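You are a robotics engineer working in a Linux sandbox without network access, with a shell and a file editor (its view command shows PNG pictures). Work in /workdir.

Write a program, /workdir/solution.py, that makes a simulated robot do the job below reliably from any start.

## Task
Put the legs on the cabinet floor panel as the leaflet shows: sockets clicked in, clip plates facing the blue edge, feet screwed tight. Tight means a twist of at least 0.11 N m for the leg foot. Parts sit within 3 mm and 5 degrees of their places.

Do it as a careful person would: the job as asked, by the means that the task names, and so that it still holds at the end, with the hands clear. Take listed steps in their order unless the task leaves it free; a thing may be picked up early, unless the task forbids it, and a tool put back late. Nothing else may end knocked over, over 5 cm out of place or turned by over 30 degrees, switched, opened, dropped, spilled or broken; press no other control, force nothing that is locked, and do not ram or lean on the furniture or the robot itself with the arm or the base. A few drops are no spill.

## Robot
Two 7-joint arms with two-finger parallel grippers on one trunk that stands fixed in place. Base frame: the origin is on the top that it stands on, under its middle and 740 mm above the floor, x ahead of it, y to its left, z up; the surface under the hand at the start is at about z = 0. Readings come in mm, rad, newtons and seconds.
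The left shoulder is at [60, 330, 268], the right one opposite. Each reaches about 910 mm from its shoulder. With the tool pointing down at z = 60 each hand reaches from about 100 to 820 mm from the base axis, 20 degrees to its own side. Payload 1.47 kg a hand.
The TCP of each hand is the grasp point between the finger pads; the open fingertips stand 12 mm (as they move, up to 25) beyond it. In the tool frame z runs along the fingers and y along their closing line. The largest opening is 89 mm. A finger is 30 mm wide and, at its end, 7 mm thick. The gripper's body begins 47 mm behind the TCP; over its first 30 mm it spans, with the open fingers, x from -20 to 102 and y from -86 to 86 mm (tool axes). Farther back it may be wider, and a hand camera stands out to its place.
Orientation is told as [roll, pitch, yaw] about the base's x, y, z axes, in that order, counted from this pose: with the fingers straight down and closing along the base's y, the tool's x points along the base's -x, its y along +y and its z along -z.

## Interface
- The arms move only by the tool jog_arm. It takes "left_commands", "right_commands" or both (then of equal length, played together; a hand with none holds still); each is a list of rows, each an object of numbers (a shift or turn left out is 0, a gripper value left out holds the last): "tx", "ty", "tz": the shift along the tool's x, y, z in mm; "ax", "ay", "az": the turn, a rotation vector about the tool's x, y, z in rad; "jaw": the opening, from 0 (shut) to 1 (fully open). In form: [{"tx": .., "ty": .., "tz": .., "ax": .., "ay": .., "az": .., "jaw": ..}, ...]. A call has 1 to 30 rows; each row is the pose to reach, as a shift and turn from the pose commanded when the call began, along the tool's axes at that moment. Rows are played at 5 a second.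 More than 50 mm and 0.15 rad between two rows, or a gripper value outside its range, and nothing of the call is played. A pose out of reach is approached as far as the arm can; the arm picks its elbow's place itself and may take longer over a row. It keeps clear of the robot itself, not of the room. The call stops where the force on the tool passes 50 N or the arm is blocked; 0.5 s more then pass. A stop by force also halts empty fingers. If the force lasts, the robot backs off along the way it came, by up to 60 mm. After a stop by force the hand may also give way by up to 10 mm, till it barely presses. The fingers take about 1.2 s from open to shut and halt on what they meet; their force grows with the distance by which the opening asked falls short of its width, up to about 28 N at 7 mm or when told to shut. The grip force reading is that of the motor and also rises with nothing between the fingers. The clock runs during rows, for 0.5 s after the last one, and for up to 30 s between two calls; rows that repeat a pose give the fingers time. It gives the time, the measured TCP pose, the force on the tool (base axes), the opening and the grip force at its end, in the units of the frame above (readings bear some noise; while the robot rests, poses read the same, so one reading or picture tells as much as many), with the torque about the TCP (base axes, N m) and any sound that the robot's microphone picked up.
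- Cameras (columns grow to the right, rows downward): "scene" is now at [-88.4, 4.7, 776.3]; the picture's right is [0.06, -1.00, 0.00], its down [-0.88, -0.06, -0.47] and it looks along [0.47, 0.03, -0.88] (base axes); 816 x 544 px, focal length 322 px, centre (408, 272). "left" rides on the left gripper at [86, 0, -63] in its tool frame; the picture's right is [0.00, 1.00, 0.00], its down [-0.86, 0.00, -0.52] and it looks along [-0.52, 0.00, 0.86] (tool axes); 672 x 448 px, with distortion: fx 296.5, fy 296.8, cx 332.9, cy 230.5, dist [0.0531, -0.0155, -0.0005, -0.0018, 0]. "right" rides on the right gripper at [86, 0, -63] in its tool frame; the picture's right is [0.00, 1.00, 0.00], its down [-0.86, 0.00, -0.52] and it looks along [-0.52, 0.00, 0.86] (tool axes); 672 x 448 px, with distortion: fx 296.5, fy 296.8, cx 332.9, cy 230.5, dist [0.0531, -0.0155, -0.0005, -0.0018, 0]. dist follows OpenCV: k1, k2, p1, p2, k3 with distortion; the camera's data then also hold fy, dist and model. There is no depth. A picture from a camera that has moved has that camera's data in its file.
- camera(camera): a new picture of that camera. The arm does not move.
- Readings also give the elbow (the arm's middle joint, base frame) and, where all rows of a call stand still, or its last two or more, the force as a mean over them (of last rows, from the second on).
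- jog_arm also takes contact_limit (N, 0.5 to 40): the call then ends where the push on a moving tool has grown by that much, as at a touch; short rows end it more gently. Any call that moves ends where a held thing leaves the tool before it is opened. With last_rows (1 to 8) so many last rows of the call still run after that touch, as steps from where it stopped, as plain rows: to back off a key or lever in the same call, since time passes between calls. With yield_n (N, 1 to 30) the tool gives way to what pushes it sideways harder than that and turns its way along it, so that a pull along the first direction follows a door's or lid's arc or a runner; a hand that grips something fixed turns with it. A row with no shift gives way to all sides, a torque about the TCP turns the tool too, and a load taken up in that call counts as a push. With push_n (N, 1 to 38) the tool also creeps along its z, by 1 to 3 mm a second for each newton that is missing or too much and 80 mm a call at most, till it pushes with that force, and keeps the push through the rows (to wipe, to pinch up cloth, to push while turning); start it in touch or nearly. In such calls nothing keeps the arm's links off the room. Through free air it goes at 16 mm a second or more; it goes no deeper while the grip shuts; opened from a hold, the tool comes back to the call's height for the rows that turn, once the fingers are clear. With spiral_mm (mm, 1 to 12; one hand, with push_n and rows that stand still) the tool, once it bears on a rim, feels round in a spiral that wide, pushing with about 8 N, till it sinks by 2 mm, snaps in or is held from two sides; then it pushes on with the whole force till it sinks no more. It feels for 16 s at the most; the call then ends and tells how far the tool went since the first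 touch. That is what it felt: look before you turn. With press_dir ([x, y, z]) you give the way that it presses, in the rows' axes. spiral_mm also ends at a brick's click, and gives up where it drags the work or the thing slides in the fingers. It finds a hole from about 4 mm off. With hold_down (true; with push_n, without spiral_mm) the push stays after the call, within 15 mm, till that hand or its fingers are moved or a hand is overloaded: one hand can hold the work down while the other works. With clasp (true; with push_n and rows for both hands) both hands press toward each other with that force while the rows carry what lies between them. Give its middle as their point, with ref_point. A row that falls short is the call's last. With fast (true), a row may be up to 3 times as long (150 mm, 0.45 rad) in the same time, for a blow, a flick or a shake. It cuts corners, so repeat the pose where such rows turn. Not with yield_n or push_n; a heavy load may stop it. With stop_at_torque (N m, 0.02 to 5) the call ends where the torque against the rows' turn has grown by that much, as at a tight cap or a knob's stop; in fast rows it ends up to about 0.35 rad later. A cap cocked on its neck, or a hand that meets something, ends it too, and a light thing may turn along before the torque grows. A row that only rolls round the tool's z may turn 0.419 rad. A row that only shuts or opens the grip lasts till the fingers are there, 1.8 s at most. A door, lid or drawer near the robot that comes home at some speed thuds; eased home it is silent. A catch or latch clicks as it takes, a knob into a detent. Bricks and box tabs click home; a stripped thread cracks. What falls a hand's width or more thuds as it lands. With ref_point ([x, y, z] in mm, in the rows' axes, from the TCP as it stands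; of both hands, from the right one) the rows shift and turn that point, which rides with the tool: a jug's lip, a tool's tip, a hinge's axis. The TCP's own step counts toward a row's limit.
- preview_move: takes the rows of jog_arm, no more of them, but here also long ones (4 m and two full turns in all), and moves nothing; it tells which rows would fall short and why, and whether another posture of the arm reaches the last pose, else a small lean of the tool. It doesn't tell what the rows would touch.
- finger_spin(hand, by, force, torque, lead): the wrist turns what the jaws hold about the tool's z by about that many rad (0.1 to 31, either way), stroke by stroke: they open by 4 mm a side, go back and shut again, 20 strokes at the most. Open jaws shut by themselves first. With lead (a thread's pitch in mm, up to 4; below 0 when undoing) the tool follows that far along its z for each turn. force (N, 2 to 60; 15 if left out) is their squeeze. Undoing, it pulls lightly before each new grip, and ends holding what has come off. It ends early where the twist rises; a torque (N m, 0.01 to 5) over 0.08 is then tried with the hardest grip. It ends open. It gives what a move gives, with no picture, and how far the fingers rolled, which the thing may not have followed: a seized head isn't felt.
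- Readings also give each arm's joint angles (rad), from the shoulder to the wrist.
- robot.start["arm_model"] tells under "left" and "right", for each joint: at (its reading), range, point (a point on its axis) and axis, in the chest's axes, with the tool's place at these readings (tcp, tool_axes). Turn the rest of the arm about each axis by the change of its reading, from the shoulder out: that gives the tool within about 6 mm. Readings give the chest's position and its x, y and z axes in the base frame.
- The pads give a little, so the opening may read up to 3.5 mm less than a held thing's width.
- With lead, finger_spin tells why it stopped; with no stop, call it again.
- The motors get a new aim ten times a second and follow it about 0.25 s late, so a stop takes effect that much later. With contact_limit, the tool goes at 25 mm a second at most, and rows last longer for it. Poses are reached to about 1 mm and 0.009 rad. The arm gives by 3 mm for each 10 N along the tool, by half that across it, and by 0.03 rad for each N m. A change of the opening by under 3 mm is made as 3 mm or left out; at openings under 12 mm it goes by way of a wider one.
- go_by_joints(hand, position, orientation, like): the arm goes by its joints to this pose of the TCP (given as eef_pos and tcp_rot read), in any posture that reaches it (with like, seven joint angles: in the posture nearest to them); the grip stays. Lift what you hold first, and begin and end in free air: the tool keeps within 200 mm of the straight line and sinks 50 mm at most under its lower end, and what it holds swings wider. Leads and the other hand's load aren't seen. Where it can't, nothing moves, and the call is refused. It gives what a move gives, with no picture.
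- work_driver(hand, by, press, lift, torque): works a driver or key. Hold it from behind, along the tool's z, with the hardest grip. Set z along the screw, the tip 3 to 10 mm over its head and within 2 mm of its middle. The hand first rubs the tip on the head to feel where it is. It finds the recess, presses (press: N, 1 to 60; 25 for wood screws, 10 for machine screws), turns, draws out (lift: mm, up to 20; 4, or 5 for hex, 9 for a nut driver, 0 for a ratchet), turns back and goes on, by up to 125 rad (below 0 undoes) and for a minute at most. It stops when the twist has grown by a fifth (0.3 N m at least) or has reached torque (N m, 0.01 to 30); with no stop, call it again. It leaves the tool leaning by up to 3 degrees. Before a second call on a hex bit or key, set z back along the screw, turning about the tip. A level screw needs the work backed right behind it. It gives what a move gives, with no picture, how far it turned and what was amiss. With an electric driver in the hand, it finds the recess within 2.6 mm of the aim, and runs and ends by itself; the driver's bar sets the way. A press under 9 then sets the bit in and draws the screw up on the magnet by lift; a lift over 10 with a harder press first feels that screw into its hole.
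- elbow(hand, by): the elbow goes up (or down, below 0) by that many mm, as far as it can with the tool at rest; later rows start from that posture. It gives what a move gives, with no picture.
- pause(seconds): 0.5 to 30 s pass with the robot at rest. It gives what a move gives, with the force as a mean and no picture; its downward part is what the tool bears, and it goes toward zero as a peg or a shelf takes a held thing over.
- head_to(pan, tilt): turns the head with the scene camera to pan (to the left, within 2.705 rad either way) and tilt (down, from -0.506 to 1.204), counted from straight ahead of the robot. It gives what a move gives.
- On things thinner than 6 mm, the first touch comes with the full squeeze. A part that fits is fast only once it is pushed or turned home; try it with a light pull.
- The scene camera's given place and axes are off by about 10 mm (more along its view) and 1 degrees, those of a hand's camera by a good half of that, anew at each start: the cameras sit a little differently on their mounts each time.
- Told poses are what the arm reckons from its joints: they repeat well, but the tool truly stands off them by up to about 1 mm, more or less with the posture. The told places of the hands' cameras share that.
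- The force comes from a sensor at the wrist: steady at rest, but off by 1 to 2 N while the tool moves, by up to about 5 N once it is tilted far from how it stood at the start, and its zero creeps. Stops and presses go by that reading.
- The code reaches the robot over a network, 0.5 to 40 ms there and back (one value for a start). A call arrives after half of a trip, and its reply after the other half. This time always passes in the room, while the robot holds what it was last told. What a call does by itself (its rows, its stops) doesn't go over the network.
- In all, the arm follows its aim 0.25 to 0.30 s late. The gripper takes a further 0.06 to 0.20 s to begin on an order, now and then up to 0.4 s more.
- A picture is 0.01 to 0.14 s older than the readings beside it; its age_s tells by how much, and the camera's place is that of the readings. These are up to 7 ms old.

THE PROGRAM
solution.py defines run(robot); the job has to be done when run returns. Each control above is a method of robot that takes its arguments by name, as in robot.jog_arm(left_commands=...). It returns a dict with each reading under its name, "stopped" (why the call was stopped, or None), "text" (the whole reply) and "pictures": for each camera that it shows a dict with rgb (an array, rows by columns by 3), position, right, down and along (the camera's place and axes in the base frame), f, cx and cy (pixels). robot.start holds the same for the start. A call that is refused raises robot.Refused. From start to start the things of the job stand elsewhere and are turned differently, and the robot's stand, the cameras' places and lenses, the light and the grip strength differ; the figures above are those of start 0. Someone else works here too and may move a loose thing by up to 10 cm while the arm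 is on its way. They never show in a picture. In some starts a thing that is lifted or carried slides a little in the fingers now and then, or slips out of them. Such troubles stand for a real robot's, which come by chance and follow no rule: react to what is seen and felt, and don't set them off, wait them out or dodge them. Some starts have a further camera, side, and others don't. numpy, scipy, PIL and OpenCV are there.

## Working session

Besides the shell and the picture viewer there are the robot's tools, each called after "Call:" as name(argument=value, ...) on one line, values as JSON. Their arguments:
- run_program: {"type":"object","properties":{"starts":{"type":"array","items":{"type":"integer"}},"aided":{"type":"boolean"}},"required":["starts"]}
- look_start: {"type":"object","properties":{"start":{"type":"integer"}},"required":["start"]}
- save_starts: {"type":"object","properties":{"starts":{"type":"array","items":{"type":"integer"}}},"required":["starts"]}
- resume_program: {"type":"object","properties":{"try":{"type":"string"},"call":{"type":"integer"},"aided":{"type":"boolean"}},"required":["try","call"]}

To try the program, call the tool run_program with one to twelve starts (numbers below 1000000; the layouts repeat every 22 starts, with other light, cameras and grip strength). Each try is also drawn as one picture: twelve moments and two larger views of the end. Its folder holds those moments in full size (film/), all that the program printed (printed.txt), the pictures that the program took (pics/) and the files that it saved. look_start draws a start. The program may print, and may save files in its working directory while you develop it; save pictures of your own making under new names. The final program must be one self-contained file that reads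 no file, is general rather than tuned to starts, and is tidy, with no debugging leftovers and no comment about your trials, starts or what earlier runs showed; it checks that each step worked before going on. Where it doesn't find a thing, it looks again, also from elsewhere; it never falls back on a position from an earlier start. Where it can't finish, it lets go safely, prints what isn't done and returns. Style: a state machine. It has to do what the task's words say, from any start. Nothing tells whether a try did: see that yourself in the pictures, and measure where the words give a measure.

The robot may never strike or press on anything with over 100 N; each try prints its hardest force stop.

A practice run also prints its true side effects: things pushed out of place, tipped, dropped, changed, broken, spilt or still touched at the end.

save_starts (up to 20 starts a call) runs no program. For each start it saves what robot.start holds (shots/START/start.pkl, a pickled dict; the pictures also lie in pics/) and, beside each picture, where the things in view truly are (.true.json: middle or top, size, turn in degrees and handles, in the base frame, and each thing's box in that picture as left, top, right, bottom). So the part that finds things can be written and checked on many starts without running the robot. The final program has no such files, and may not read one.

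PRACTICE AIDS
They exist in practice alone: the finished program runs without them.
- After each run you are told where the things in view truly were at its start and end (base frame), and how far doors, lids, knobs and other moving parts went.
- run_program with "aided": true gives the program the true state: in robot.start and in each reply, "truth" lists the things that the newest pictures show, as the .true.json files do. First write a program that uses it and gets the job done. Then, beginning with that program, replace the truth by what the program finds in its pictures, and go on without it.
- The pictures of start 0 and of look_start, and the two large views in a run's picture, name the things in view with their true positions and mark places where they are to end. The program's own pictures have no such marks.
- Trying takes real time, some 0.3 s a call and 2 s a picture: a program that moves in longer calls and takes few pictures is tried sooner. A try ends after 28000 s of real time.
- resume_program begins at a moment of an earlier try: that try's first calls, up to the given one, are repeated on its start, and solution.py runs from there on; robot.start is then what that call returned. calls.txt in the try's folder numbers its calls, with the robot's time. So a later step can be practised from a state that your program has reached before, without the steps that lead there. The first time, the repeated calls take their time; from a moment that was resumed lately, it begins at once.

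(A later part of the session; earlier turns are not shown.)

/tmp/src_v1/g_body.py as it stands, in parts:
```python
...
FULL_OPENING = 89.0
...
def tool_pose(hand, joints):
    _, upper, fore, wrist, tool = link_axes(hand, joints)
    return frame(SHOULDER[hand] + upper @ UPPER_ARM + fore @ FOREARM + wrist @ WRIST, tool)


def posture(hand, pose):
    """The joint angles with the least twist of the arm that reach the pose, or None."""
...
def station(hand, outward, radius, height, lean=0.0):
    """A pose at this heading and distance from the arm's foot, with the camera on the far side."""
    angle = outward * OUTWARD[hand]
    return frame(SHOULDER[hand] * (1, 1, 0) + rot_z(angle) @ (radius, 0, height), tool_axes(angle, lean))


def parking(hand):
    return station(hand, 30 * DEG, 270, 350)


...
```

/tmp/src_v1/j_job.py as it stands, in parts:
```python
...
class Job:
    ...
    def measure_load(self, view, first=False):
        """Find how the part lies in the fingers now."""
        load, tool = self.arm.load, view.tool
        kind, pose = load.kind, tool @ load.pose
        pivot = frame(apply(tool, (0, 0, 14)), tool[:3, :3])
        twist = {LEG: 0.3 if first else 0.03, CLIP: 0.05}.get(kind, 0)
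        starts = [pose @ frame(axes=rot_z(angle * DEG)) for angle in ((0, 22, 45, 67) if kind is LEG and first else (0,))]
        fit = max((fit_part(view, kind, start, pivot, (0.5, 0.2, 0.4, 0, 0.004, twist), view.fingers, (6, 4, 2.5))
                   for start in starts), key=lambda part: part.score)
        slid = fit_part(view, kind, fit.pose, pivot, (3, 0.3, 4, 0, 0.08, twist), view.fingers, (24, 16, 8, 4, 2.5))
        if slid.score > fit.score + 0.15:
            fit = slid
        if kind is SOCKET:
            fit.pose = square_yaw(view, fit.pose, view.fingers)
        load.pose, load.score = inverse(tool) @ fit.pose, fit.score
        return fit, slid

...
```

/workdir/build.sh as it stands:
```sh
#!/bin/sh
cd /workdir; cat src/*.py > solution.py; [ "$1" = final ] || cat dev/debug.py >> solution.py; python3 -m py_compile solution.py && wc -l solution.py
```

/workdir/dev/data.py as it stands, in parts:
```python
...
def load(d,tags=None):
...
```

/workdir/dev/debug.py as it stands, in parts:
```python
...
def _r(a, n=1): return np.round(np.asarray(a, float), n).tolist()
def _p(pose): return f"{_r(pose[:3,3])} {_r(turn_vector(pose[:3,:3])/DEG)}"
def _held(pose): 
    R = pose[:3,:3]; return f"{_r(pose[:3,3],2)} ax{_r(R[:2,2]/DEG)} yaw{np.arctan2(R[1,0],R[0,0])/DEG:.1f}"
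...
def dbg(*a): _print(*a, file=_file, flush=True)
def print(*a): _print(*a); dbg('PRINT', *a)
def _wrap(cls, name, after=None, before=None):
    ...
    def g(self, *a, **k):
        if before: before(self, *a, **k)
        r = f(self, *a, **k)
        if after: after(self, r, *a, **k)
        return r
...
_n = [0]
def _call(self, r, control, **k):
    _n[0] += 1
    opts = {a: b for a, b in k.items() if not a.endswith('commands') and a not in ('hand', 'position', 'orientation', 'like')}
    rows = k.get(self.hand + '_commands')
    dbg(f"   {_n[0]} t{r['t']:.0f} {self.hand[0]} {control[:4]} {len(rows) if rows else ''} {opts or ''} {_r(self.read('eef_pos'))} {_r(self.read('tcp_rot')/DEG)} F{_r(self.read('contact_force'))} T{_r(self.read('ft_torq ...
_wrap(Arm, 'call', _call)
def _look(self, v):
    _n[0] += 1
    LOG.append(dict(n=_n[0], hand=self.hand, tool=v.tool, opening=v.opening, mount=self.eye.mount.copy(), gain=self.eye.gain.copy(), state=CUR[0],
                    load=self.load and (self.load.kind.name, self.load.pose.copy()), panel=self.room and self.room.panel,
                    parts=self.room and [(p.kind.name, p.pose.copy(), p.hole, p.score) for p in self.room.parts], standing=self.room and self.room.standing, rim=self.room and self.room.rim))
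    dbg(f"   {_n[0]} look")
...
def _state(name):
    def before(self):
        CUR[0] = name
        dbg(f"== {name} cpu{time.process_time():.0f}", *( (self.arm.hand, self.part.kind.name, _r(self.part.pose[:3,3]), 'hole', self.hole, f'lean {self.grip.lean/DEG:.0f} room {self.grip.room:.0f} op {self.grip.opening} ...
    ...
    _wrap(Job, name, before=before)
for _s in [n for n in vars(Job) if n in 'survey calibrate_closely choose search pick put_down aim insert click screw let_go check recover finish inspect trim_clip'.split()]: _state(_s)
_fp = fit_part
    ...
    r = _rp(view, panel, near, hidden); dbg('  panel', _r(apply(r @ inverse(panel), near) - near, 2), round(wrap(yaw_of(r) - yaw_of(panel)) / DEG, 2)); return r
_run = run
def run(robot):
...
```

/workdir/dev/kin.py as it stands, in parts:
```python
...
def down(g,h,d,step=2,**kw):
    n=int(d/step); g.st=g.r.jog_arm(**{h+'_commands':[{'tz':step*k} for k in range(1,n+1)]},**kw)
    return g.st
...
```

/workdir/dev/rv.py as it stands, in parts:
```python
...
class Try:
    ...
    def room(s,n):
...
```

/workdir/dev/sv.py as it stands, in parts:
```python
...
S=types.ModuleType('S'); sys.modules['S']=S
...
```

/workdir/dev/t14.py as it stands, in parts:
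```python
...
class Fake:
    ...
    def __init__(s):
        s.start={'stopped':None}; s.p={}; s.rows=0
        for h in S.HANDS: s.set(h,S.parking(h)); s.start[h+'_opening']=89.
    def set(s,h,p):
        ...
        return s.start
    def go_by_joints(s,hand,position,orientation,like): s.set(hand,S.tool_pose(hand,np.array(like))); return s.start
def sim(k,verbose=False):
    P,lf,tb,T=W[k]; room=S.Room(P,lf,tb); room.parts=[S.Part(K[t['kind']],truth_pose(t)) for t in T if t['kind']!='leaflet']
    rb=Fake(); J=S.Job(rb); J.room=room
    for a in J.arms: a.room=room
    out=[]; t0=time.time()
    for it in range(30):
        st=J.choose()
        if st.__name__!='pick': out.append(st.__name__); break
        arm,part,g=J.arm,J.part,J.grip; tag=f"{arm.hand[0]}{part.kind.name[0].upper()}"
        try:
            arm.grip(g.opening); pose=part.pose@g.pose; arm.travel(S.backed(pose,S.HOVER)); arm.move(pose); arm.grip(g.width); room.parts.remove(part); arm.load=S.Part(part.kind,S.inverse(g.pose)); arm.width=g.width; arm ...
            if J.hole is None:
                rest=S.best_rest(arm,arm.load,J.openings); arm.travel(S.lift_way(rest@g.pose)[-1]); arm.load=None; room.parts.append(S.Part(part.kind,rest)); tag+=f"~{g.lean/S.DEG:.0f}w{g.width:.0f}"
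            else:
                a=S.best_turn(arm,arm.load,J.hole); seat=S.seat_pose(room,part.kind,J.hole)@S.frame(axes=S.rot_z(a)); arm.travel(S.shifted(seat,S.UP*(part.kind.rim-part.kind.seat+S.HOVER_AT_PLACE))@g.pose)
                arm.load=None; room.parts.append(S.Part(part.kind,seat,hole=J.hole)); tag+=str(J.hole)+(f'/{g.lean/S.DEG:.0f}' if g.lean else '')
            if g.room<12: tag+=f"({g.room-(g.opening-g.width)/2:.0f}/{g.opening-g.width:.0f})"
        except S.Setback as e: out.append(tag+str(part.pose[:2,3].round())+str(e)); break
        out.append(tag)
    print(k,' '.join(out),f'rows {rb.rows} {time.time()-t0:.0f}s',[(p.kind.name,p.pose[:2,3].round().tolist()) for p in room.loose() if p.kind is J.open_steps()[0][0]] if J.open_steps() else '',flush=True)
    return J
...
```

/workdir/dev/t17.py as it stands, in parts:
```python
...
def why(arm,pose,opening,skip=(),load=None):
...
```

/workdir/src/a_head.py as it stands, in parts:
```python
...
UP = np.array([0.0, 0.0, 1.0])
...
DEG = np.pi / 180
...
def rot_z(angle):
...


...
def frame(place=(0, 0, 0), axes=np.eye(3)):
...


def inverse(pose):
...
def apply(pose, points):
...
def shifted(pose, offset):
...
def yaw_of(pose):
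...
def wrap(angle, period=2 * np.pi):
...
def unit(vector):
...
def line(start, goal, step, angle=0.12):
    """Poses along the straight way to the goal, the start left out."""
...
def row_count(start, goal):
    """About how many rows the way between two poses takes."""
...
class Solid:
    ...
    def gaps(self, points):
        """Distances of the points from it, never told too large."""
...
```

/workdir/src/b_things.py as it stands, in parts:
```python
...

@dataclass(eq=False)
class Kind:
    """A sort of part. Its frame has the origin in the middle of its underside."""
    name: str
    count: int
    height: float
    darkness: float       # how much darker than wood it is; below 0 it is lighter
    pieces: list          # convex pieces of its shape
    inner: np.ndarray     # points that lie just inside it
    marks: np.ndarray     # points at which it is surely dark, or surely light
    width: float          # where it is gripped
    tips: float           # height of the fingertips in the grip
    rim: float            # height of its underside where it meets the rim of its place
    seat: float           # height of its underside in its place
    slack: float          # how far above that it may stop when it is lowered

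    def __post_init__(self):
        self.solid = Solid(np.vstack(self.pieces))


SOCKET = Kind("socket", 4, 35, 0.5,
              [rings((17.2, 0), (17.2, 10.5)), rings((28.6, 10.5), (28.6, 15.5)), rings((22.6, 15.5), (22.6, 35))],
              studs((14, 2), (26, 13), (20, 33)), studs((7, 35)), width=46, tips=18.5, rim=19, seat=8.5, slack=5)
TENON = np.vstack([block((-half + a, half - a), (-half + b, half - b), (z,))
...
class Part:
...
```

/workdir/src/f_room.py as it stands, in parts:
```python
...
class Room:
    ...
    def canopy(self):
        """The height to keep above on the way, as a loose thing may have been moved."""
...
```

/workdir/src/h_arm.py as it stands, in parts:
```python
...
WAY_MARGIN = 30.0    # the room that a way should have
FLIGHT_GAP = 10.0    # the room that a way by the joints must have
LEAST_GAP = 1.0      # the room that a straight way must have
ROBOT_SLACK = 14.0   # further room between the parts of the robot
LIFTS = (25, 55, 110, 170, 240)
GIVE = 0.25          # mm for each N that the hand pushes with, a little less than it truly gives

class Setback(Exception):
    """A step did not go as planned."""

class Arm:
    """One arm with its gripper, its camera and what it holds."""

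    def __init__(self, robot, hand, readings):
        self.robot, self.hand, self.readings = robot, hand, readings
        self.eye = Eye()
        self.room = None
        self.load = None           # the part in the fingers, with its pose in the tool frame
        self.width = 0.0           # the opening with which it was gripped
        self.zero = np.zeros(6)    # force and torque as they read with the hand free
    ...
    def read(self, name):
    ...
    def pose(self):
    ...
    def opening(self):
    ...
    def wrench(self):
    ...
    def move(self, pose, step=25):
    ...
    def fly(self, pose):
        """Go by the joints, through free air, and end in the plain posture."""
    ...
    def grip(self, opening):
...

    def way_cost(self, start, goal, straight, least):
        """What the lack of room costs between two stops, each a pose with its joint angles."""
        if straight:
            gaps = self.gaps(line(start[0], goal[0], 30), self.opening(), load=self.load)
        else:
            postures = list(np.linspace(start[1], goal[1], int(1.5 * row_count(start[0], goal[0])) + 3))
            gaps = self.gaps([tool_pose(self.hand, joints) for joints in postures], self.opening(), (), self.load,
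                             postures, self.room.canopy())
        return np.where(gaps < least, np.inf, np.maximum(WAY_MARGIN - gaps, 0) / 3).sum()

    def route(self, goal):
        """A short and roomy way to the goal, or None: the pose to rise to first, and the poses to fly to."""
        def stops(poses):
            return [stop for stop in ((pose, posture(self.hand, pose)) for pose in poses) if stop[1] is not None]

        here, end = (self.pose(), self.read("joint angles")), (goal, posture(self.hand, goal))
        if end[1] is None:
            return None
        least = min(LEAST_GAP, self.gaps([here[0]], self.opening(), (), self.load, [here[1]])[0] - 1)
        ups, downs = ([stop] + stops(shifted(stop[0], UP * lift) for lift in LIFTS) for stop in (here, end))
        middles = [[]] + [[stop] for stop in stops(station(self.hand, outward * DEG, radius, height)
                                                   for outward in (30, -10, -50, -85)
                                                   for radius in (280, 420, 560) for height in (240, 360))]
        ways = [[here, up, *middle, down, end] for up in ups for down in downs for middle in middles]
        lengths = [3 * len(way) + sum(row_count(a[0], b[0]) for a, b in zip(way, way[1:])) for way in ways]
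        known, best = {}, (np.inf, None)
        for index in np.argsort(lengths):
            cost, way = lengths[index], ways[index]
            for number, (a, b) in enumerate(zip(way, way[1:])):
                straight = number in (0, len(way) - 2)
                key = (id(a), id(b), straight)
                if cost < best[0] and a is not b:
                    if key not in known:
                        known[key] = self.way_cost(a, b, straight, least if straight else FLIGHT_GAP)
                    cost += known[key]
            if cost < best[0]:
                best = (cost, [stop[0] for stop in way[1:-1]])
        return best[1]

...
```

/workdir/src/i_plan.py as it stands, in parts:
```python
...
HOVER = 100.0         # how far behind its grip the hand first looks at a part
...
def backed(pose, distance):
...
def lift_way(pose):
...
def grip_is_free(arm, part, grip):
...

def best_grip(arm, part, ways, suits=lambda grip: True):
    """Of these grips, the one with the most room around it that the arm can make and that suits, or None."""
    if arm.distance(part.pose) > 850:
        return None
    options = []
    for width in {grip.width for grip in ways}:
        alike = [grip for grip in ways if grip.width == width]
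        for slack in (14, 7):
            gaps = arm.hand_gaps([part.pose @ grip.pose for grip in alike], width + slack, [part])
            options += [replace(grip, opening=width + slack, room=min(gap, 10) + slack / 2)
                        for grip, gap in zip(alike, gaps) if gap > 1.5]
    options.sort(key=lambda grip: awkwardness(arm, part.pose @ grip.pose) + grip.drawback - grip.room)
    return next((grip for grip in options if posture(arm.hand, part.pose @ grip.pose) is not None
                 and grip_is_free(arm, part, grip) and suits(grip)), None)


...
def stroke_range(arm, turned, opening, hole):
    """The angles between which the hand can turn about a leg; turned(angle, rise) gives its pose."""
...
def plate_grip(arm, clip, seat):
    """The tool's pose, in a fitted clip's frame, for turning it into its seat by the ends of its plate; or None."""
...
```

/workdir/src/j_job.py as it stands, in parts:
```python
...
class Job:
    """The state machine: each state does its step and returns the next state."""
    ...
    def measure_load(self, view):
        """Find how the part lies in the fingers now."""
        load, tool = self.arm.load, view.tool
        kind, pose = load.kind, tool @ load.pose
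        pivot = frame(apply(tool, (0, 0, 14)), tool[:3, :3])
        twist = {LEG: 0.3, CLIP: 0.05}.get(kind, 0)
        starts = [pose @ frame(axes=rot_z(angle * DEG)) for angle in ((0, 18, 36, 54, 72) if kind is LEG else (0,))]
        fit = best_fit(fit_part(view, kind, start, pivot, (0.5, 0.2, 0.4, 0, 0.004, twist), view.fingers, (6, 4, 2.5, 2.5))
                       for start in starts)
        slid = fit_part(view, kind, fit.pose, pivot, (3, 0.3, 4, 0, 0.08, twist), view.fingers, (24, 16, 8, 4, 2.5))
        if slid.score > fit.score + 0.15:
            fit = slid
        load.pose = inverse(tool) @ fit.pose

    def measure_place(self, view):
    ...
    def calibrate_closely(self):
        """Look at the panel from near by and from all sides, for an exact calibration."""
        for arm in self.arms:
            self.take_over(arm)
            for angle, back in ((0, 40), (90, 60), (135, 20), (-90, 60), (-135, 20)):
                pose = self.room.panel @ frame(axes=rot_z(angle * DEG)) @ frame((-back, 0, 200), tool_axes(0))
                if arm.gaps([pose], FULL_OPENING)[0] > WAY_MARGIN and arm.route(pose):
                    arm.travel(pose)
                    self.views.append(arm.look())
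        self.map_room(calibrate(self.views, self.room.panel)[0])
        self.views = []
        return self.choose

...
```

```bash
cd /workdir && python3 - <<'E'
s=open('dev/debug.py').read()
a=s.index("def _call(self, r, control")
b=s.index("def _look(self, v)")
s=s[:a]+'''_real_call = Arm.call
def _call(self, control, **k):
    _n[0] += 1
    self.readings['heard'] = None
    try: return _real_call(self, control, **k)
    finally:
        r = self.readings
        opts = {a: b for a, b in k.items() if not a.endswith('commands') and a not in ('hand', 'position', 'orientation', 'like', 'ref_point', 'press_dir')}
        rows = k.get(self.hand + '_commands')
        dbg(f"   {_n[0]} t{r['t']:.0f} {self.hand[0]} {control[:3]}{len(rows) if rows else ''} {' '.join(f'{a[:4]}{b}' for a, b in opts.items())} {_s(self.read('eef_pos'))} {_s(self.read('tcp_rot')/DEG)} F{_s(self.wrench()[:3])} T{_s(self.wrench()[3:],2)} op{self.opening()}", (r.get('stopped') or '')[:110], r.get('heard') or '')
def _s(a, n=1): return '[' + ' '.join(f'{x:.{n}f}' for x in a) + ']'
Arm.call = _call
'''+s[b:]
a=s.index("for _s in [n for n in vars")
b=s.index("_run = run")
s=s[:a]+'''for _name in 'survey calibrate_closely choose search pick put_down aim insert click screw let_go check recover finish start_thread trim regrip'.split(): _state(_name)
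_ml = Job.measure_load
def _measure_load(self, view):
    before = self.arm.load.pose.copy(); _ml(self, view)
    dbg(f"  load {self.arm.load.kind.name} s{self.arm.load.score:.2f} in tool {_held(self.arm.load.pose)} moved {_p(inverse(before) @ self.arm.load.pose)}")
Job.measure_load = _measure_load
_wrap(Job, 'measure_fitted', lambda self, r, view, motion, part: dbg(f"  fitted {part.kind.name} {part.hole} s{r.score:.2f} off {_p(inverse(motion @ part.pose) @ r.pose)}"))
_rp = refit_panel
def refit_panel(view, panel, near, hidden):
    r = _rp(view, panel, near, hidden); dbg('  panel', _r(apply(r @ inverse(panel), near) - near, 2), round(wrap(yaw_of(r) - yaw_of(panel)) / DEG, 2)); return r
'''+s[b:]
open('dev/debug.py','w').write(s)
s=open('src/j_job.py').read()
s=s.replace("        load.pose = inverse(tool) @ fit.pose\n","        load.pose, load.score = inverse(tool) @ fit.pose, fit.score\n")
open('src/j_job.py','w').write(s)
s=open('dev/t14.py').read()
s=s.replace("s.start={'stopped':None}; s.p={}; s.rows=0","s.start={'stopped':None}; s.p={}; s.rows=0; s.flies=0\n        for h in S.HANDS: s.start[h+'_contact_force']=s.start[h+'_ft_torque']=[0,0,0]")
s=s.replace("s.set(hand,S.tool_pose(hand,np.array(like))); return s.start","s.set(hand,S.tool_pose(hand,np.array(like))); s.flies+=1; return s.start")
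s=s.replace("arm.load=None; room.parts.append(S.Part(part.kind,seat,hole=J.hole));","""home=seat@g.pose; arm.load=None; room.parts.append(S.Part(part.kind,seat,hole=J.hole,done=True)); arm.move(home); arm.grip(g.width+10); arm.move(S.shifted(home,S.UP*90))
                if part.kind is S.CLIP: tag+='['+''.join(a_.hand[0] if S.plate_grip(a_,seat@S.frame(axes=S.rot_z(t*S.DEG)),seat) is not None else '-' for t in (-15,15) for a_ in J.arms)+']'
                if part.kind is S.FOOT:
                    ax=seat[:3,3]; f,l=S.stroke_range(arm,lambda an,r: S.frame(ax+S.UP*r,S.rot_z(an))@S.frame(-ax)@home,65,J.hole); tag+=f'<{(f-l)/S.DEG:.0f}>'
               """)
s=s.replace("f'rows {rb.rows}","f'rows {rb.rows} fl {rb.flies}")
open('dev/t14.py','w').write(s)
E
./build.sh; cd dev; sed -n 40,52p t14.py | cut -c1-200; (timeout 550 python3 t17.py 0 1 2 3 4 5 6 7 8 9 10 > a.txt 2>&1 &  timeout 550 python3 t17.py 11 12 13 14 15 16 17 18 19 20 21 > b.txt 2>&1; wait); cat a.txt b.txt
```

```text
1832 solution.py
            else:
                a=S.best_turn(arm,arm.load,J.hole); seat=S.seat_pose(room,part.kind,J.hole)@S.frame(axes=S.rot_z(a)); arm.travel(S.shifted(seat,S.UP*(part.kind.rim-part.kind.seat+S.HOVER_AT_PLACE))@g.
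                home=seat@g.pose; arm.load=None; room.parts.append(S.Part(part.kind,seat,hole=J.hole,done=True)); arm.move(home); arm.grip(g.width+10); arm.move(S.shifted(home,S.UP*90))
                if part.kind is S.CLIP: tag+='['+''.join(a_.hand[0] if S.plate_grip(a_,seat@S.frame(axes=S.rot_z(t*S.DEG)),seat) is not None else '-' for t in (-15,15) for a_ in J.arms)+']'
                if part.kind is S.FOOT:
                    ax=seat[:3,3]; f,l=S.stroke_range(arm,lambda an,r: S.frame(ax+S.UP*r,S.rot_z(an))@S.frame(-ax)@home,65,J.hole); tag+=f'<{(f-l)/S.DEG:.0f}>'
                tag+=str(J.hole)+(f'/{g.lean/S.DEG:.0f}' if g.lean else '')
            if g.room<12: tag+=f"({g.room-(g.opening-g.width)/2:.0f}/{g.opening-g.width:.0f})"
        except S.Setback as e: out.append(tag+str(part.pose[:2,3].round())+str(e)); break
        out.append(tag)
    print(k,' '.join(out),f'rows {rb.rows} fl {rb.flies} {time.time()-t0:.0f}s',[(p.kind.name,p.pose[:2,3].round().tolist()) for p in room.loose() if p.kind is J.open_steps()[0][0]] if J.open_steps() 
    return J
if __name__=='__main__':
0 lS0 lS2 rS1 lS~20w46 lS3 lL0 lL2 lL1 rL~20w38 rL3 rC[lrlr]1 lC[lrlr]0 lF<180>0 rF<180>1 rF~20w53 rF<180>3 lF~20w53 lF<180>2 finish rows 402 fl 40 11s 
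 start p[ 274. -170.  140.] q7 -0.2 hand 50 arm 96 other 364 self 155
 goal p[173. 161. 142.] q7 -0.3 hand 57 arm 65 other 16 self 328
1 rS1 rS[173. 161.]the right arm has no free way rows 27 fl 2 3s [('socket', [416.0, 451.0]), ('socket', [173.0, 161.0]), ('socket', [307.0, -344.0])]
 start p[ 294. -465.  350.] q7 0.0 hand 89 arm 127 other 366 self 212
 goal p[ 78. 157. 136.] q7 -2.5 hand 53 arm 47 other 17 self 323
2 lS0 lS2 lS1 rS3 rL1 rL3 lL0 lL2 rC[ 78. 157.]the right arm has no free way rows 220 fl 21 14s [('clip', [78.0, 157.0]), ('clip', [135.0, -57.0])]
3 lS0 lS2 lS1 lS3 lL0 lL2 lL1 lL3 lC[lrlr]0 rC[lrlr]1 rF<180>1 rF<180>3 rF~20w53 rF<180>0 lF~20w53 lF<180>2 finish rows 384 fl 34 10s 
4 rS1 rS3 rS0 rS2 rL1 rL3 rL0 lL2 lC[lrlr]0 lC[lrlr]1 lF<180>0 lF<180>2 rF~20w53 rF<180>1 rF~20w53 rF<180>3 finish rows 374 fl 36 10s 
 start p[ 478. -230.  175.] q7 -0.3 hand 45 arm 150 other 439 self 311
 goal p[225. 259. 194.] q7 2.7 hand 59 arm 76 other 18 self 336
5 rS0 rS1 rS3 lS2 rL[ 478. -230.]the right arm has no free way rows 123 fl 12 10s [('leg', [195.0, 339.0]), ('leg', [367.0, 521.0]), ('leg', [482.0, -305.0])]
 start p[ 275. -171.  140.] q7 0.5 hand 55 arm 96 other 360 self 158
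 goal p[ 97. 106. 142.] q7 0.2 hand 63 arm 41 other 18 self 310
6 rS1 rS[ 97. 106.]the right arm has no free way rows 26 fl 2 4s [('socket', [483.0, 258.0]), ('socket', [97.0, 106.0]), ('socket', [384.0, -556.0])]
7 lS0 lS2 lS1 lS~20w46 lS3 lL0 lL2 rL1 rL3 lC[lrlr]0 rC~30w48 rC[lrlr]1 rF<180>1(4/14) rF<180>3 lF<180>0 rF~20w53 rF<180>2 finish rows 405 fl 39 13s 
8 lS0 lS2 lS1 rS~20w46 rS3 rL1 lL0 lL2 rL~20w38 rL3 lC[lrlr]0 rC~-20w48 rC[lrlr]1 rF<180>1 rF<180>3 rF<180>0 rF~20w53 rF<180>2 finish rows 418 fl 43 19s 
 start p[ 294. -465.  350.] q7 0.0 hand 87 arm 127 other 366 self 212
 goal p[ -16. -143.  136.] q7 -0.2 hand 17 arm 52 other 257 self 124
9 lS0 lS2 rS1 rS~20w46 rS3 rL1 rL3 rL0 lL~20w38 lL2 lC[lrlr]0(2/7) lC[lrlr]1 lF<180>0 rF<180>1 lF~20w53 lF<180>2 rF[  11. -175.]the right arm has no free way rows 374 fl 36 17s [('foot', [11.0, -175.0])]
10 lS0 rS1 rS3 lS~20w46 lS2 lL0 lL2 lL1 rL3 lC[lrlr]0 rC~20w56 rC[lrlr]1 rF<180>1 rF<180>3 lF<180>0 lF<180>2 finish rows 373 fl 38 10s 
 start p[278. 615. 135.] q7 0.5 hand 25 arm 74 other 448 self 265
 goal p[182. 300. 139.] q7 -0.3 hand 41 arm 85 other 417 self 46
11 lS[292. 568.]the left arm has no free way rows 11 fl 1 2s [('socket', [231.0, -320.0]), ('socket', [540.0, 462.0]), ('socket', [240.0, -168.0])]
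12 lS0 lS2 rS1 lS~20w46 lS3 lL0 lL2 rL1 rL~20w38 rL3 rC[lrlr]1 lC[lrlr]0 rF<180>1 lF~20w53 lF<180>0 rF~-30w53 rF<180>3 lF~30w53 lF<180>2 finish rows 434 fl 46 28s 
 start p[ 505. -159.  140.] q7 -2.7 hand 64 arm 73 other 438 self 306
 goal p[154. 169. 175.] q7 1.4 hand 48 arm 53 other 18 self 332
13 rS0 rS1 rS2 rS3 rL[154. 169.]the right arm has no free way rows 107 fl 8 7s [('leg', [154.0, 169.0]), ('leg', [739.0, -106.0]), ('leg', [209.0, 125.0]), ('leg', [696.0, -298.0])]
14 rS0 rS1 lS2 lS3 rL0 lL2 rL~20w38 rL1 lL~20w38 lL3 rC[----]0 lC~20w56 lC[lrlr]1 lF<180>0 lF<180>2 lF<180>1 rF~20w53 rF<180>3 finish rows 422 fl 44 17s 
15 rS1 rS3 rS0 rS2 rL1 lL0 lL2 rL~20w38 rL3 rC~0w11 rC[lrlr]1 lC~30w48 lC[lrlr]0 lF<180>0 lF<180>2 rF<180>1 rF~20w53 rF<180>3 finish rows 395 fl 38 11s 
16 rS0 rS1 lS2 lS~20w46 lS3 rL0 lL2 rL~20w38 rL1 lL~20w38 lL3 rC~0w11 rC[----]0 lC~20w48 lC[lrlr]1 lF<180>0 lF<180>2 lF<180>1 rF~20w53 rF<180>3 finish rows 439 fl 47 30s 
 start p[275. 210. 169.] q7 -2.6 hand 27 arm 105 other 394 self 88
 goal p[ 192. -202.  136.] q7 0.8 hand 55 arm 68 other 16 self 339
17 lS0 rS1 rS3 lS~20w46 lS2 lL0 lL2 lL1 rL3 lC[lrlr]0 lC[ 192. -202.]the left arm has no free way rows 255 fl 24 15s [('clip', [192.0, -202.0])]
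 start p[345. 259. 191.] q7 -2.4 hand 38 arm 137 other 439 self 148
 goal p[  29. -112.  175.] q7 -0.1 hand 47 arm 53 other 19 self 317
18 lS0/30 lS2 rS~20w46 rS1 lS~20w46 lS3 lL0/30 lL2 lL[  29. -112.]the left arm has no free way rows 208 fl 17 16s [('leg', [166.0, -310.0]), ('leg', [29.0, -112.0])]
19 lS0 lS2 lS1 rS~20w46 rS3 rL1 rL3 lL0 lL2 rC~20w56 rC[lrlr]1 lC~30w56 lC[lrlr]0 lF<180>0 lF<180>2 lF<180>1 rF<180>3 finish rows 382 fl 38 9s 
20 rS1 rS3 rS~20w46 rS0 lS~20w46 lS2 lL0 lL2 rL1 rL3 rC[lrlr]1 rC~20w48 rC[lrlr]0 rF<180>1 rF<180>3 rF<180>0 lF<180>2 finish rows 400 fl 37 10s 
21 lS0 lS2 rS1 rS3 rL1 rL3 rL0 lL2 lC[lrlr]0 rC~20w48 rC[lrlr]1 rF<180>1 rF<180>3 lF<180>0 lF~30w53 lF<180>2 finish rows 369 fl 38 11s 
```

```bash
cd /workdir && python3 - <<'E'
s=open('src/h_arm.py').read()
s=s.replace('''LIFTS = (25, 55, 110, 170, 240)
''','''LIFTS = ((25, 0), (55, 0), (110, 0), (170, 0), (240, 0), (40, 90), (130, 90))   # up, and out to the open
''')
s=s.replace('''        ups, downs = ([stop] + stops(shifted(stop[0], UP * lift) for lift in LIFTS) for stop in (here, end))
''','''        ups, downs = ([stop] + stops(shifted(stop[0], UP * up + out * unit((OPEN_SPOT - stop[0][:3, 3]) * (1, 1, 0)))
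                                     for up, out in LIFTS) for stop in (here, end))
''')
s=s.replace('''GIVE = 0.25 ''','''OPEN_SPOT = np.array([400.0, 0, 0])
GIVE = 0.25 ''')
open('src/h_arm.py','w').write(s)
E
cd dev; (timeout 550 python3 t17.py 1 2 5 6 9 > a.txt 2>&1 &  timeout 550 python3 t17.py 11 13 17 18 > b.txt 2>&1; wait); cat a.txt b.txt
```

```text
1 rS1 rS3 rS0 lS2 lL0 lL2 lL1 rL3 rC[lrlr]1(4/14) rC~20w48 rC[lrlr]0 rF<180>1 lF<180>0 lF<180>2 rF~20w53 rF<180>3 finish rows 417 fl 35 15s 
2 lS0 lS2 lS1 rS3 rL1 rL3 lL0 lL2 rC[lrlr]1 rC~0w11 rC[lrlr]0 lF<180>0 rF~20w53 rF<180>1 lF~20w53 lF<180>2 rF~20w53 rF<180>3 finish rows 419 fl 44 22s 
5 rS0 rS1 rS3 lS2 rL0 rL1 lL2 lL~20w38 lL3 lC[lrlr]1 lC~20w48 rC[----]0 rF<180>1 rF<180>3 lF<180>0 lF<180>2 finish rows 408 fl 38 20s 
6 rS1 rS3 rS0 lS2 lL0 lL2 lL1 rL3 rC~20w56 rC[lrlr]1 lC~30w48 lC[lrlr]0 lF<180>0 lF<180>2(2/14) lF<180>1 rF<180>3 finish rows 386 fl 36 11s 
 start p[ 294. -465.  350.] q7 0.0 hand 87 arm 127 other 366 self 212
 goal p[ -16. -143.  136.] q7 -0.2 hand 17 arm 52 other 257 self 124
9 lS0 lS2 rS1 rS~20w46 rS3 rL1 rL3 rL0 lL~20w38 lL2 lC[lrlr]0(2/7) lC[lrlr]1 lF<180>0 rF<180>1 lF~20w53 lF<180>2 rF[  11. -175.]the right arm has no free way rows 384 fl 36 15s [('foot', [11.0, -175.0])]
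 start p[278. 615. 135.] q7 0.5 hand 25 arm 74 other 448 self 265
 goal p[182. 300. 139.] q7 -0.3 hand 41 arm 85 other 417 self 46
11 lS[292. 568.]the left arm has no free way rows 11 fl 1 2s [('socket', [231.0, -320.0]), ('socket', [540.0, 462.0]), ('socket', [240.0, -168.0])]
13 rS0 rS1 rS2 rS3 rL0 rL1 rL2 rL~20w38 rL3 rC[lrlr]0 lC~-20w48 lC[lr-r]1 rF<180>0 rF<180>1 rF<180>2 rF~20w53 rF<180>3 finish rows 432 fl 34 21s 
17 lS0 rS1 rS3 lS~20w46 lS2 lL0 lL2 lL1 rL3 lC[lrlr]0 lC[lrlr]1 lF<180>0 rF<180>1 rF~20w53 rF<180>3 lF~20w53 lF<180>2 finish rows 416 fl 40 21s 
 start p[345. 259. 191.] q7 -2.4 hand 38 arm 137 other 439 self 148
 goal p[  29. -112.  175.] q7 -0.1 hand 47 arm 53 other 19 self 317
18 lS0/30 lS2 rS~20w46 rS1 lS~20w46 lS3 lL0/30 lL2 lL[  29. -112.]the left arm has no free way rows 209 fl 17 14s [('leg', [166.0, -310.0]), ('leg', [29.0, -112.0])]
```

```bash
cd /workdir/dev && cat > t40.py <<'E'
from t17 import *
old2=S.Arm.travel
def travel(self,goal):
    try: old2(self,goal)
    except S.Setback:
        self.barred=[]
        for nm,st in (('up',self.pose()),('down',goal)):
            for up,out in ((0,0),)+S.LIFTS:
                p=S.shifted(st,S.UP*up+out*S.unit((S.OPEN_SPOT-st[:3,3])*(1,1,0)))
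                q=S.posture(self.hand,p)
                print(nm,up,out,why(self,p,self.opening(),load=self.load), None if q is None else (q.round(1), self.gaps(S.line(st,p,30),self.opening(),load=self.load).min().round(1), self.gaps([p],self.opening(),load=self.load,floor=self.room.canopy()).round(1)))
        raise
S.Arm.travel=travel
for k in [int(a) for a in sys.argv[1:]]: sim(k)
E
python3 t40.py 9 11 18 | cut -c1-230
```

```text
 start p[ 294. -465.  350.] q7 0.0 hand 87 arm 127 other 366 self 212
 goal p[ -16. -143.  136.] q7 -0.2 hand 17 arm 52 other 257 self 124
up 0 0 p[ 294. -465.  350.] q7 0.0 hand 87 arm 127 other 366 self 212 (array([-0.5, -0.7, -0. ,  2.3,  0. ,  1.6,  0. ]), np.float64(86.9), array([86.9]))
up 25 0 p[ 294. -465.  375.] q7 0.0 hand 98 arm 128 other 368 self 222 (array([-0.5, -0.7, -0. ,  2.2,  0. ,  1.6,  0. ]), np.float64(97.8), array([97.8]))
up 55 0 p[ 294. -465.  405.] q7 0.0 hand 103 arm 130 other 373 self 232 (array([-0.5, -0.7, -0. ,  2.1,  0. ,  1.7,  0. ]), np.float64(99.9), array([103.3]))
up 110 0 p[ 294. -465.  460.] q7 0.0 hand 151 arm 134 other 384 self 244 (array([-0.5, -0.6, -0. ,  1.9,  0. ,  1.8,  0. ]), np.float64(99.9), array([134.3]))
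up 170 0 p[ 294. -465.  520.] q7 0.0 hand 211 arm 141 other 402 self 240 (array([-0.5, -0.5, -0. ,  1.6,  0. ,  2. ,  0. ]), np.float64(99.9), array([141.3]))
up 240 0 p[ 294. -465.  590.] q7 0.0 hand 281 arm 150 other 438 self 230 (array([-0.5, -0.3, -0. ,  1.2,  0. ,  2.2,  0. ]), np.float64(99.9), array([150.1]))
up 40 90 p[ 314. -377.  390.] q7 0.3 hand 159 arm 128 other 411 self 208 (array([-0.2, -0.7, -0. ,  2.2,  0. ,  1.7,  0.3]), np.float64(105.7), array([128.4]))
up 130 90 p[ 314. -377.  480.] q7 0.3 hand 188 arm 137 other 417 self 243 (array([-0.2, -0.6, -0. ,  1.8,  0. ,  1.9,  0.3]), np.float64(105.9), array([136.7]))
down 0 0 p[ -16. -143.  136.] q7 -0.2 hand 17 arm 52 other 257 self 124 (array([ 2. , -0.5,  0. ,  2.8, -0.1,  1.2, -0.2]), np.float64(16.8), array([16.8]))
down 25 0 p[ -16. -143.  161.] q7 -0.2 hand 19 arm 53 other 250 self 122 (array([ 2. , -0.6,  0. ,  2.7, -0.1,  1.3, -0.2]), np.float64(19.2), array([19.2]))
down 55 0 p[ -16. -143.  191.] q7 -0.2 hand 22 arm 54 other 239 self 125 (array([ 2. , -0.6,  0. ,  2.7, -0.1,  1.4, -0.2]), np.float64(19.4), array([21.7]))
down 110 0 p[ -16. -143.  246.] q7 -0.3 hand 17 arm 56 other 225 self 126 (array([ 2. , -0.7,  0.1,  2.5, -0. ,  1.6, -0.3]), np.float64(17.2), array([17.2]))
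down 170 0 p[ -16. -143.  306.] q7 -0.2 hand 10 arm 54 other 220 self 127 (array([ 2.1, -0.7,  0. ,  2.4, -0.1,  1.8, -0.2]), np.float64(10.3), array([10.3]))
down 240 0 p[ -16. -143.  376.] q7 -0.3 hand 8 arm 58 other 228 self 147 (array([ 2. , -0.6,  0.1,  2.1, -0.1,  2. , -0.3]), np.float64(8.2), array([8.2]))
down 40 90 p[  69. -114.  176.] q7 -0.6 hand -7 arm 52 other 218 self 124 (array([ 1.6, -0.6,  0.1,  2.7, -0.1,  1.3, -0.6]), np.float64(-11.9), array([-7.2]))
down 130 90 p[  69. -114.  266.] q7 -0.5 hand 17 arm 52 other 202 self 127 (array([ 1.7, -0.7,  0. ,  2.5, -0.2,  1.6, -0.5]), np.float64(-6.5), array([17.]))
9 lS0 lS2 rS1 rS~20w46 rS3 rL1 rL3 rL0 lL~20w38 lL2 lC[lrlr]0(2/7) lC[lrlr]1 lF<180>0 rF<180>1 lF~20w53 lF<180>2 rF[  11. -175.]the right arm has no free way rows 384 fl 36 15s [('foot', [11.0, -175.0])]
 start p[278. 615. 135.] q7 0.5 hand 25 arm 74 other 448 self 265
 goal p[182. 300. 139.] q7 -0.3 hand 41 arm 85 other 417 self 46
up 0 0 p[278. 615. 135.] q7 0.5 hand 25 arm 74 other 448 self 265 (array([-0.6,  0.1, -0.6,  2.3,  0.4,  1.3,  0.5]), np.float64(24.7), array([-5.]))
up 25 0 noIK None
up 55 0 noIK None
up 110 0 p[278. 615. 245.] q7 0.6 hand 39 arm 137 other 480 self 251 (array([-1.2, -0.1,  0.1,  2.1,  0.3,  1.5,  0.6]), np.float64(-inf), array([39.]))
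up 170 0 p[278. 615. 305.] q7 0.7 hand 39 arm 150 other 461 self 261 (array([-0.9, -0.1, -0.3,  1.9,  0.3,  1.7,  0.7]), np.float64(-inf), array([39.]))
up 240 0 p[278. 615. 375.] q7 0.8 hand 79 arm 150 other 444 self 257 (array([-0.4, -0.1, -0.7,  1.7,  0.3,  1.9,  0.8]), np.float64(-inf), array([79.3]))
up 40 90 p[295. 527. 175.] q7 0.7 hand 83 arm 150 other 455 self 201 (array([-0.7, -0.2, -0.2,  2.5,  0.4,  1.3,  0.7]), np.float64(-inf), array([35.]))
up 130 90 p[295. 527. 265.] q7 0.9 hand 127 arm 147 other 433 self 205 (array([-0.7, -0.3, -0.3,  2.3,  0.3,  1.5,  0.9]), np.float64(-inf), array([125.]))
down 0 0 p[182. 300. 139.] q7 -0.3 hand 41 arm 85 other 417 self 46 (array([ 0.5, -0.7,  0.1,  2.9, -0.1,  1.5, -0.3]), np.float64(31.7), array([-1.]))
down 25 0 p[182. 300. 164.] q7 -0.4 hand 41 arm 102 other 417 self 43 (array([ 0.4, -0.8,  0.1,  2.9, -0.1,  1.5, -0.4]), np.float64(29.0), array([24.]))
down 55 0 p[182. 300. 194.] q7 -0.3 hand 41 arm 116 other 424 self 46 (array([ 0.5, -0.8,  0. ,  2.8, -0.2,  1.7, -0.3]), np.float64(29.0), array([32.2]))
down 110 0 p[182. 300. 249.] q7 -0.3 hand 41 arm 112 other 427 self 47 (array([ 0.6, -0.8, -0. ,  2.6, -0.2,  1.8, -0.3]), np.float64(29.0), array([32.7]))
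down 170 0 p[182. 300. 309.] q7 -0.3 hand 41 arm 114 other 424 self 48 (array([ 0.5, -0.8,  0. ,  2.5, -0.2,  2. , -0.3]), np.float64(29.0), array([33.6]))
down 240 0 p[182. 300. 379.] q7 -0.4 hand 59 arm 122 other 432 self 86 (array([ 0.6, -0.8,  0. ,  2.2, -0.2,  2.2, -0.4]), np.float64(29.1), array([58.6]))
down 40 90 p[235. 228. 179.] q7 -0.2 hand 77 arm 144 other 382 self 125 (array([ 0.7, -0.4, -0. ,  2.6, -0.1,  1.5, -0.2]), np.float64(49.2), array([39.]))
down 130 90 p[235. 228. 269.] q7 -0.3 hand 80 arm 140 other 389 self 125 (array([ 0.5, -0.5,  0.1,  2.4, -0.1,  1.8, -0.3]), np.float64(41.7), array([79.8]))
11 lS[292. 568.]the left arm has no free way rows 11 fl 1 2s [('socket', [231.0, -320.0]), ('socket', [540.0, 462.0]), ('socket', [240.0, -168.0])]
 start p[345. 259. 191.] q7 -2.4 hand 38 arm 137 other 439 self 148
 goal p[  29. -112.  175.] q7 -0.1 hand 47 arm 53 other 19 self 317
up 0 0 p[345. 259. 191.] q7 -2.4 hand 38 arm 137 other 439 self 148 (array([ 0.2, -0.6,  0. ,  2.7, -0. ,  1. , -2.4]), np.float64(38.0), array([38.]))
up 25 0 p[345. 259. 216.] q7 -2.4 hand 60 arm 136 other 439 self 150 (array([ 0.2, -0.6,  0. ,  2.6, -0. ,  1.1, -2.4]), np.float64(60.3), array([60.3]))
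up 55 0 p[345. 259. 246.] q7 -2.4 hand 65 arm 135 other 439 self 155 (array([ 0.2, -0.6,  0. ,  2.5, -0. ,  1.2, -2.4]), np.float64(61.8), array([64.9]))
up 110 0 p[345. 259. 301.] q7 -2.4 hand 80 arm 135 other 439 self 175 (array([ 0.2, -0.6,  0. ,  2.4, -0. ,  1.4, -2.4]), np.float64(61.8), array([80.2]))
up 170 0 p[345. 259. 361.] q7 -2.4 hand 88 arm 136 other 439 self 195 (array([ 0.2, -0.6,  0. ,  2.2, -0. ,  1.6, -2.4]), np.float64(62.3), array([87.8]))
up 240 0 p[345. 259. 431.] q7 -2.4 hand 150 arm 139 other 439 self 218 (array([ 0.2, -0.5,  0. ,  2. , -0. ,  1.7, -2.4]), np.float64(63.3), array([138.9]))
up 40 90 p[364. 171. 231.] q7 -2.1 hand 57 arm 144 other 368 self 218 (array([ 0.5, -0.4,  0. ,  2.5, -0. ,  1.1, -2.1]), np.float64(47.7), array([56.6]))
up 130 90 p[364. 171. 321.] q7 -2.1 hand 79 arm 142 other 379 self 237 (array([ 0.5, -0.5,  0. ,  2.2, -0. ,  1.4, -2.1]), np.float64(55.8), array([79.1]))
down 0 0 p[  29. -112.  175.] q7 -0.1 hand 47 arm 53 other 19 self 317 (array([ 1.6, -0. ,  0. ,  2.2, -0. ,  0.9, -0.1]), np.float64(4.5), array([4.5]))
down 25 0 p[  29. -112.  200.] q7 -0.1 hand 47 arm 60 other 5 self 317 (array([ 1.6, -0.1,  0. ,  2.2, -0. ,  1. , -0.1]), np.float64(-9.2), array([-9.2]))
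down 55 0 p[  29. -112.  230.] q7 -0.1 hand 47 arm 68 other -4 self 315 (array([ 1.6, -0.1,  0. ,  2.1, -0. ,  1.1, -0.1]), np.float64(-17.9), array([-17.9]))
down 110 0 p[  29. -112.  285.] q7 -0.1 hand 47 arm 83 other -20 self 315 (array([ 1.6, -0.1,  0. ,  2. , -0. ,  1.3, -0.1]), np.float64(-33.5), array([-33.5]))
down 170 0 p[  29. -112.  345.] q7 -0.1 hand 47 arm 99 other -20 self 311 (array([ 1.6, -0.1,  0. ,  1.8, -0. ,  1.4, -0.1]), np.float64(-34.3), array([-34.3]))
down 240 0 p[  29. -112.  415.] q7 -0.1 hand 47 arm 100 other -3 self 297 (array([ 1.6, -0.1,  0. ,  1.6, -0. ,  1.6, -0.1]), np.float64(-33.7), array([-16.9]))
down 40 90 p[115. -86. 215.] q7 -0.3 hand 62 arm 55 other 23 self 301 (array([ 1.4, -0.1,  0. ,  2.2, -0. ,  1. , -0.3]), np.float64(-5.7), array([8.9]))
down 130 90 p[115. -86. 305.] q7 -0.3 hand 62 arm 55 other 35 self 304 (array([ 1.4, -0.2,  0. ,  2. , -0. ,  1.3, -0.3]), np.float64(-17.7), array([21.2]))
18 lS0/30 lS2 rS~20w46 rS1 lS~20w46 lS3 lL0/30 lL2 lL[  29. -112.]the left arm has no free way rows 209 fl 17 14s [('leg', [166.0, -310.0]), ('leg', [29.0, -112.0])]
```

```bash
cd /workdir && python3 - <<'E'
s=open('src/h_arm.py').read()
a=s.index("    def way_cost(self, start")
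s=s[:a]+'''    def flight_cost(self, start, goal, opening, load):
        """What the way by the joints costs, from one set of joint angles to another."""
        count = int(1.5 * row_count(tool_pose(self.hand, start), tool_pose(self.hand, goal))) + 3
        postures = list(np.linspace(start, goal, count))
        poses = [tool_pose(self.hand, joints) for joints in postures]
        return way_cost(self.gaps(poses, opening, (), load, postures, self.room.canopy()), FLIGHT_GAP)

    def exits(self, pose, joints, opening, load):
        """The stops on straight ways from a pose at which a flight can begin or end."""
        stops = [Stop(pose, joints, 0.0)]
        least = min(LEAST_GAP, self.gaps([pose], opening, (), load, [joints])[0] - 1)
        for up, out in LIFTS:
            stop = shifted(pose, UP * up + out * unit((OPEN_SPOT - pose[:3, 3]) * (1, 1, 0)))
            cost = row_count(pose, stop) + way_cost(self.gaps(line(pose, stop, 30), opening, (), load), least)
            stops.append(Stop(stop, posture(self.hand, stop), cost))
        return [stop for stop in stops if stop.cost < np.inf
                and self.gaps([stop.pose], opening, (), load, [stop.joints], self.room.canopy())[0] >= FLIGHT_GAP]

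    def route(self, start, goal, opening, load=None, joints=None):
        """A short and roomy way to the goal, or None: the pose to rise to first, and the poses to fly to."""
        ends = [(start, posture(self.hand, start) if joints is None else joints), (goal, posture(self.hand, goal))]
        if any(end[1] is None for end in ends):
            return None
        ups, downs = (self.exits(*end, opening, load) for end in ends)
        ways = [[up, *middle, down] for up in ups for down in downs for middle in detours(self.hand)]
        lengths = [sum(3 + stop.cost for stop in way) + sum(row_count(a.pose, b.pose) for a, b in zip(way, way[1:]))
                   for way in ways]
        known, best = {}, (np.inf, None)
        for index in np.argsort(lengths):
            cost, way = lengths[index], ways[index]
            for a, b in zip(way, way[1:]):
                if cost < best[0] and (a, b) not in known:
                    known[a, b] = self.flight_cost(a.joints, b.joints, opening, load)
                cost += known.get((a, b), 0)
            if cost < best[0]:
                best = (cost, [stop.pose for stop in way])
        return best[1]

    def travel(self, goal):
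        """Go to the goal: straight if it is near, else up, across by the joints, and down."""
        near = row_count(self.pose(), goal) < 2.5
        if not (near and self.gaps(line(self.pose(), goal, 15), self.opening(), load=self.load).min() > FLIGHT_GAP):
            for _ in range(3):
                stops = self.route(self.pose(), goal, self.opening(), self.load, self.read("joint angles"))
                if stops is None:
                    self.barred.append(goal)
                    raise Setback(f"the {self.hand} arm has no free way")
                if row_count(self.pose(), stops[0]) < 0.1:
                    break
                self.move(stops[0])
            for pose in stops[1:]:
                self.fly(pose)
        if row_count(self.pose(), goal) > 0.1:
            self.move(goal)


'''
s=s.replace('''class Arm:
''','''@dataclass(eq=False)
class Stop:
    """A pose on a route, with its joint angles and what it costs to come by it."""
    pose: np.ndarray
    joints: np.ndarray
    cost: float = 0.0


@cache
def detours(hand):
    """The stops that a route may take in between: none, or one high above the table."""
    poses = [station(hand, outward * DEG, radius, height)
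             for outward in (30, -10, -50, -85) for radius in (280, 420, 560) for height in (240, 360)]
    return [[]] + [[Stop(pose, posture(hand, pose))] for pose in poses if posture(hand, pose) is not None]


def way_cost(gaps, least):
    """What the lack of room on a way costs."""
    return np.where(gaps < least, np.inf, np.maximum(WAY_MARGIN - gaps, 0) / 3).sum()


class Arm:
''')
open('src/h_arm.py','w').write(s)
s=open('src/i_plan.py').read()
s=s.replace('''def best_grip(arm''','''def grip_is_reached(arm, part, grip):
    """Whether the arm has a way to the grip, and away from it with its load."""
    pose, load = part.pose @ grip.pose, Part(part.kind, inverse(grip.pose))
    return (arm.route(parking(arm.hand), backed(pose, HOVER), grip.opening)
            and arm.route(lift_way(pose)[-1], parking(arm.hand), grip.width, load))


def best_grip(arm''')
s=s.replace("and grip_is_free(arm, part, grip) and suits(grip)), None)","and grip_is_free(arm, part, grip) and suits(grip) and grip_is_reached(arm, part, grip)), None)")
open('src/i_plan.py','w').write(s)
s=open('src/j_job.py').read()
s=s.replace("> WAY_MARGIN and arm.route(pose):","> WAY_MARGIN and arm.route(arm.pose(), pose, FULL_OPENING):")
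open('src/j_job.py','w').write(s)
E
./build.sh; cd dev; (timeout 570 python3 t17.py 0 1 2 3 4 5 6 7 8 9 10 > a.txt 2>&1 &  timeout 570 python3 t17.py 11 12 13 14 15 16 17 18 19 20 21 > b.txt 2>&1; wait); cat a.txt b.txt | sed 's/\[lrlr\]//g; s/<180>//g'
```

```text
1860 solution.py
0 lS0 lS2 rS1 lS~20w46 lS3 lL0 lL2 lL1 rL~20w38 rL3 rC1 lC0 lF0 rF1 rF~20w53 rF3 lF~20w53 lF2 finish rows 426 fl 40 16s 
1 rS1 rS3 rS0 lS2 lL0 lL2 lL1 rL3 rC1(4/14) rC~20w48 rC0 rF1 lF0 lF2 rF~20w53 rF3 finish rows 418 fl 35 14s 
2 lS0 lS2 lS1 rS3 rL1 rL3 lL0 lL2 rC1 rC~0w11 rC0 lF0 rF~20w53 rF1 lF~20w53 lF2 rF~20w53 rF3 finish rows 419 fl 44 25s 
3 lS0 lS2 lS1 lS3 lL0 lL2 lL1 lL3 lC0 rC1 rF1 rF3 rF~20w53 rF0 lF~20w53 lF2 finish rows 402 fl 34 15s 
4 rS1 rS3 rS0 rS2 rL1 rL3 rL0 lL2 lC0 lC1 lF0 lF2 rF~20w53 rF1 rF~20w53 rF3 finish rows 408 fl 34 15s 
5 rS0 rS1 rS3 lS2 rL0 rL1 lL2 lL~20w38 lL3 lC1 lC~20w48 rC[----]0 rF1 rF3 lF0 lF2 finish rows 418 fl 37 19s 
6 rS1 rS3 rS0 lS2 lL0 lL2 lL1 rL3 rC~20w56 rC1 lC~30w48 lC0 lF0 lF2(2/14) lF1 rF3 finish rows 386 fl 36 13s 
7 lS0 lS2 lS1 lS~20w46 lS3 lL0 lL2 rL1 rL3 lC0 rC~30w48 rC1 rF1(4/14) rF3 lF0 rF~20w53 rF2 finish rows 423 fl 38 18s 
8 lS0 lS2 lS1 rS~20w46 rS3 rL1 lL0 lL2 rL~20w38 rL3 lC0 rC~-20w48 rC1 rF1 rF3 rF0 rF~20w53 rF2 finish rows 437 fl 42 19s 
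9 lS0 lS2 rS1 rS~20w46 rS3 rL1 rL3 rL0 lL~20w38 lL2 lC0(2/7) lC1 lF0 rF1 lF~20w53 lF2 rF~20w53 rF3 finish rows 433 fl 40 27s 
10 lS0 rS1 rS3 lS~20w46 lS2 lL0 lL2 lL1 rL3 lC0 rC~20w56 rC1 rF1 rF3 lF0 lF2 finish rows 385 fl 38 14s 
11 lS0/30(2/14) lS2 lS1 lS3 lL0/30 lL2 lL1 rL~20w38 rL3 lC1 lC~40w48(2/7) lC[----]0/30 lF2 lF<67>0/30 lF1 lF~30w53 lF<165>3 finish rows 455 fl 38 29s 
12 lS0 lS2 rS1 lS~20w46 lS3 lL0 lL2 rL1 rL~20w38 rL3 rC1 lC0 rF1 lF~20w53 lF0 rF~-30w53 rF3 lF~30w53 lF2 finish rows 439 fl 46 26s 
13 rS0 rS1 rS2 rS3 rL0 rL1 rL2 rL~20w38 rL3 rC0 lC~-20w48 lC[lr-r]1 rF0 rF1 rF2 rF~20w53 rF3 finish rows 436 fl 34 22s 
14 rS0 rS1 lS2 lS3 rL0 lL2 rL~20w38 rL1 lL~20w38 lL3 rC[----]0 lC~20w56 lC1 lF0 lF2 lF1 rF~20w53 rF3 finish rows 442 fl 44 19s 
15 rS1 rS3 rS0 rS2 rL1 lL0 lL2 rL~20w38 rL3 rC~0w11 rC1 lC~30w48 lC0 lF0 lF2 rF1 rF~20w53 rF3 finish rows 398 fl 38 17s 
16 rS0 rS1 lS2 lS~20w46 lS3 rL0 lL2 rL~20w38 rL1 lL~20w38 lL3 rC~0w11 rC[----]0 lC~20w48 lC1 lF0 lF2 lF1 rF~20w53 rF3 finish rows 466 fl 46 23s 
17 lS0 rS1 rS3 lS~20w46 lS2 lL0 lL2 lL1 rL3 lC0 lC1 lF0 rF1 rF~20w53 rF3 lF~20w53 lF2 finish rows 420 fl 39 21s 
18 lS0/30 lS2 rS~20w46 rS1 lS~20w46 lS3 lL0/30 lL2 lL1 rL~20w38 rL3 rC1 lC[----]0/30 lF<165>0/30 lF2 rF1 rF~20w53 rF3 finish rows 451 fl 43 33s 
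19 lS0 lS2 lS1 rS~20w46 rS3 rL1 rL3 lL0 lL2 rC~20w56 rC1 lC~30w56 lC0 lF0 lF2 lF1 rF3 finish rows 395 fl 38 16s 
20 rS1 rS3 rS~20w46 rS0 lS~20w46 lS2 lL0 lL2 rL1 rL3 rC1 rC~20w48 rC0 rF1 rF3 rF0 lF2 finish rows 417 fl 35 19s 
21 lS0 lS2 rS1 rS3 rL1 rL3 rL0 lL2 lC0 rC~20w48 rC1 rF1 rF3 lF0 lF~30w53 lF2 finish rows 400 fl 36 14s 
```

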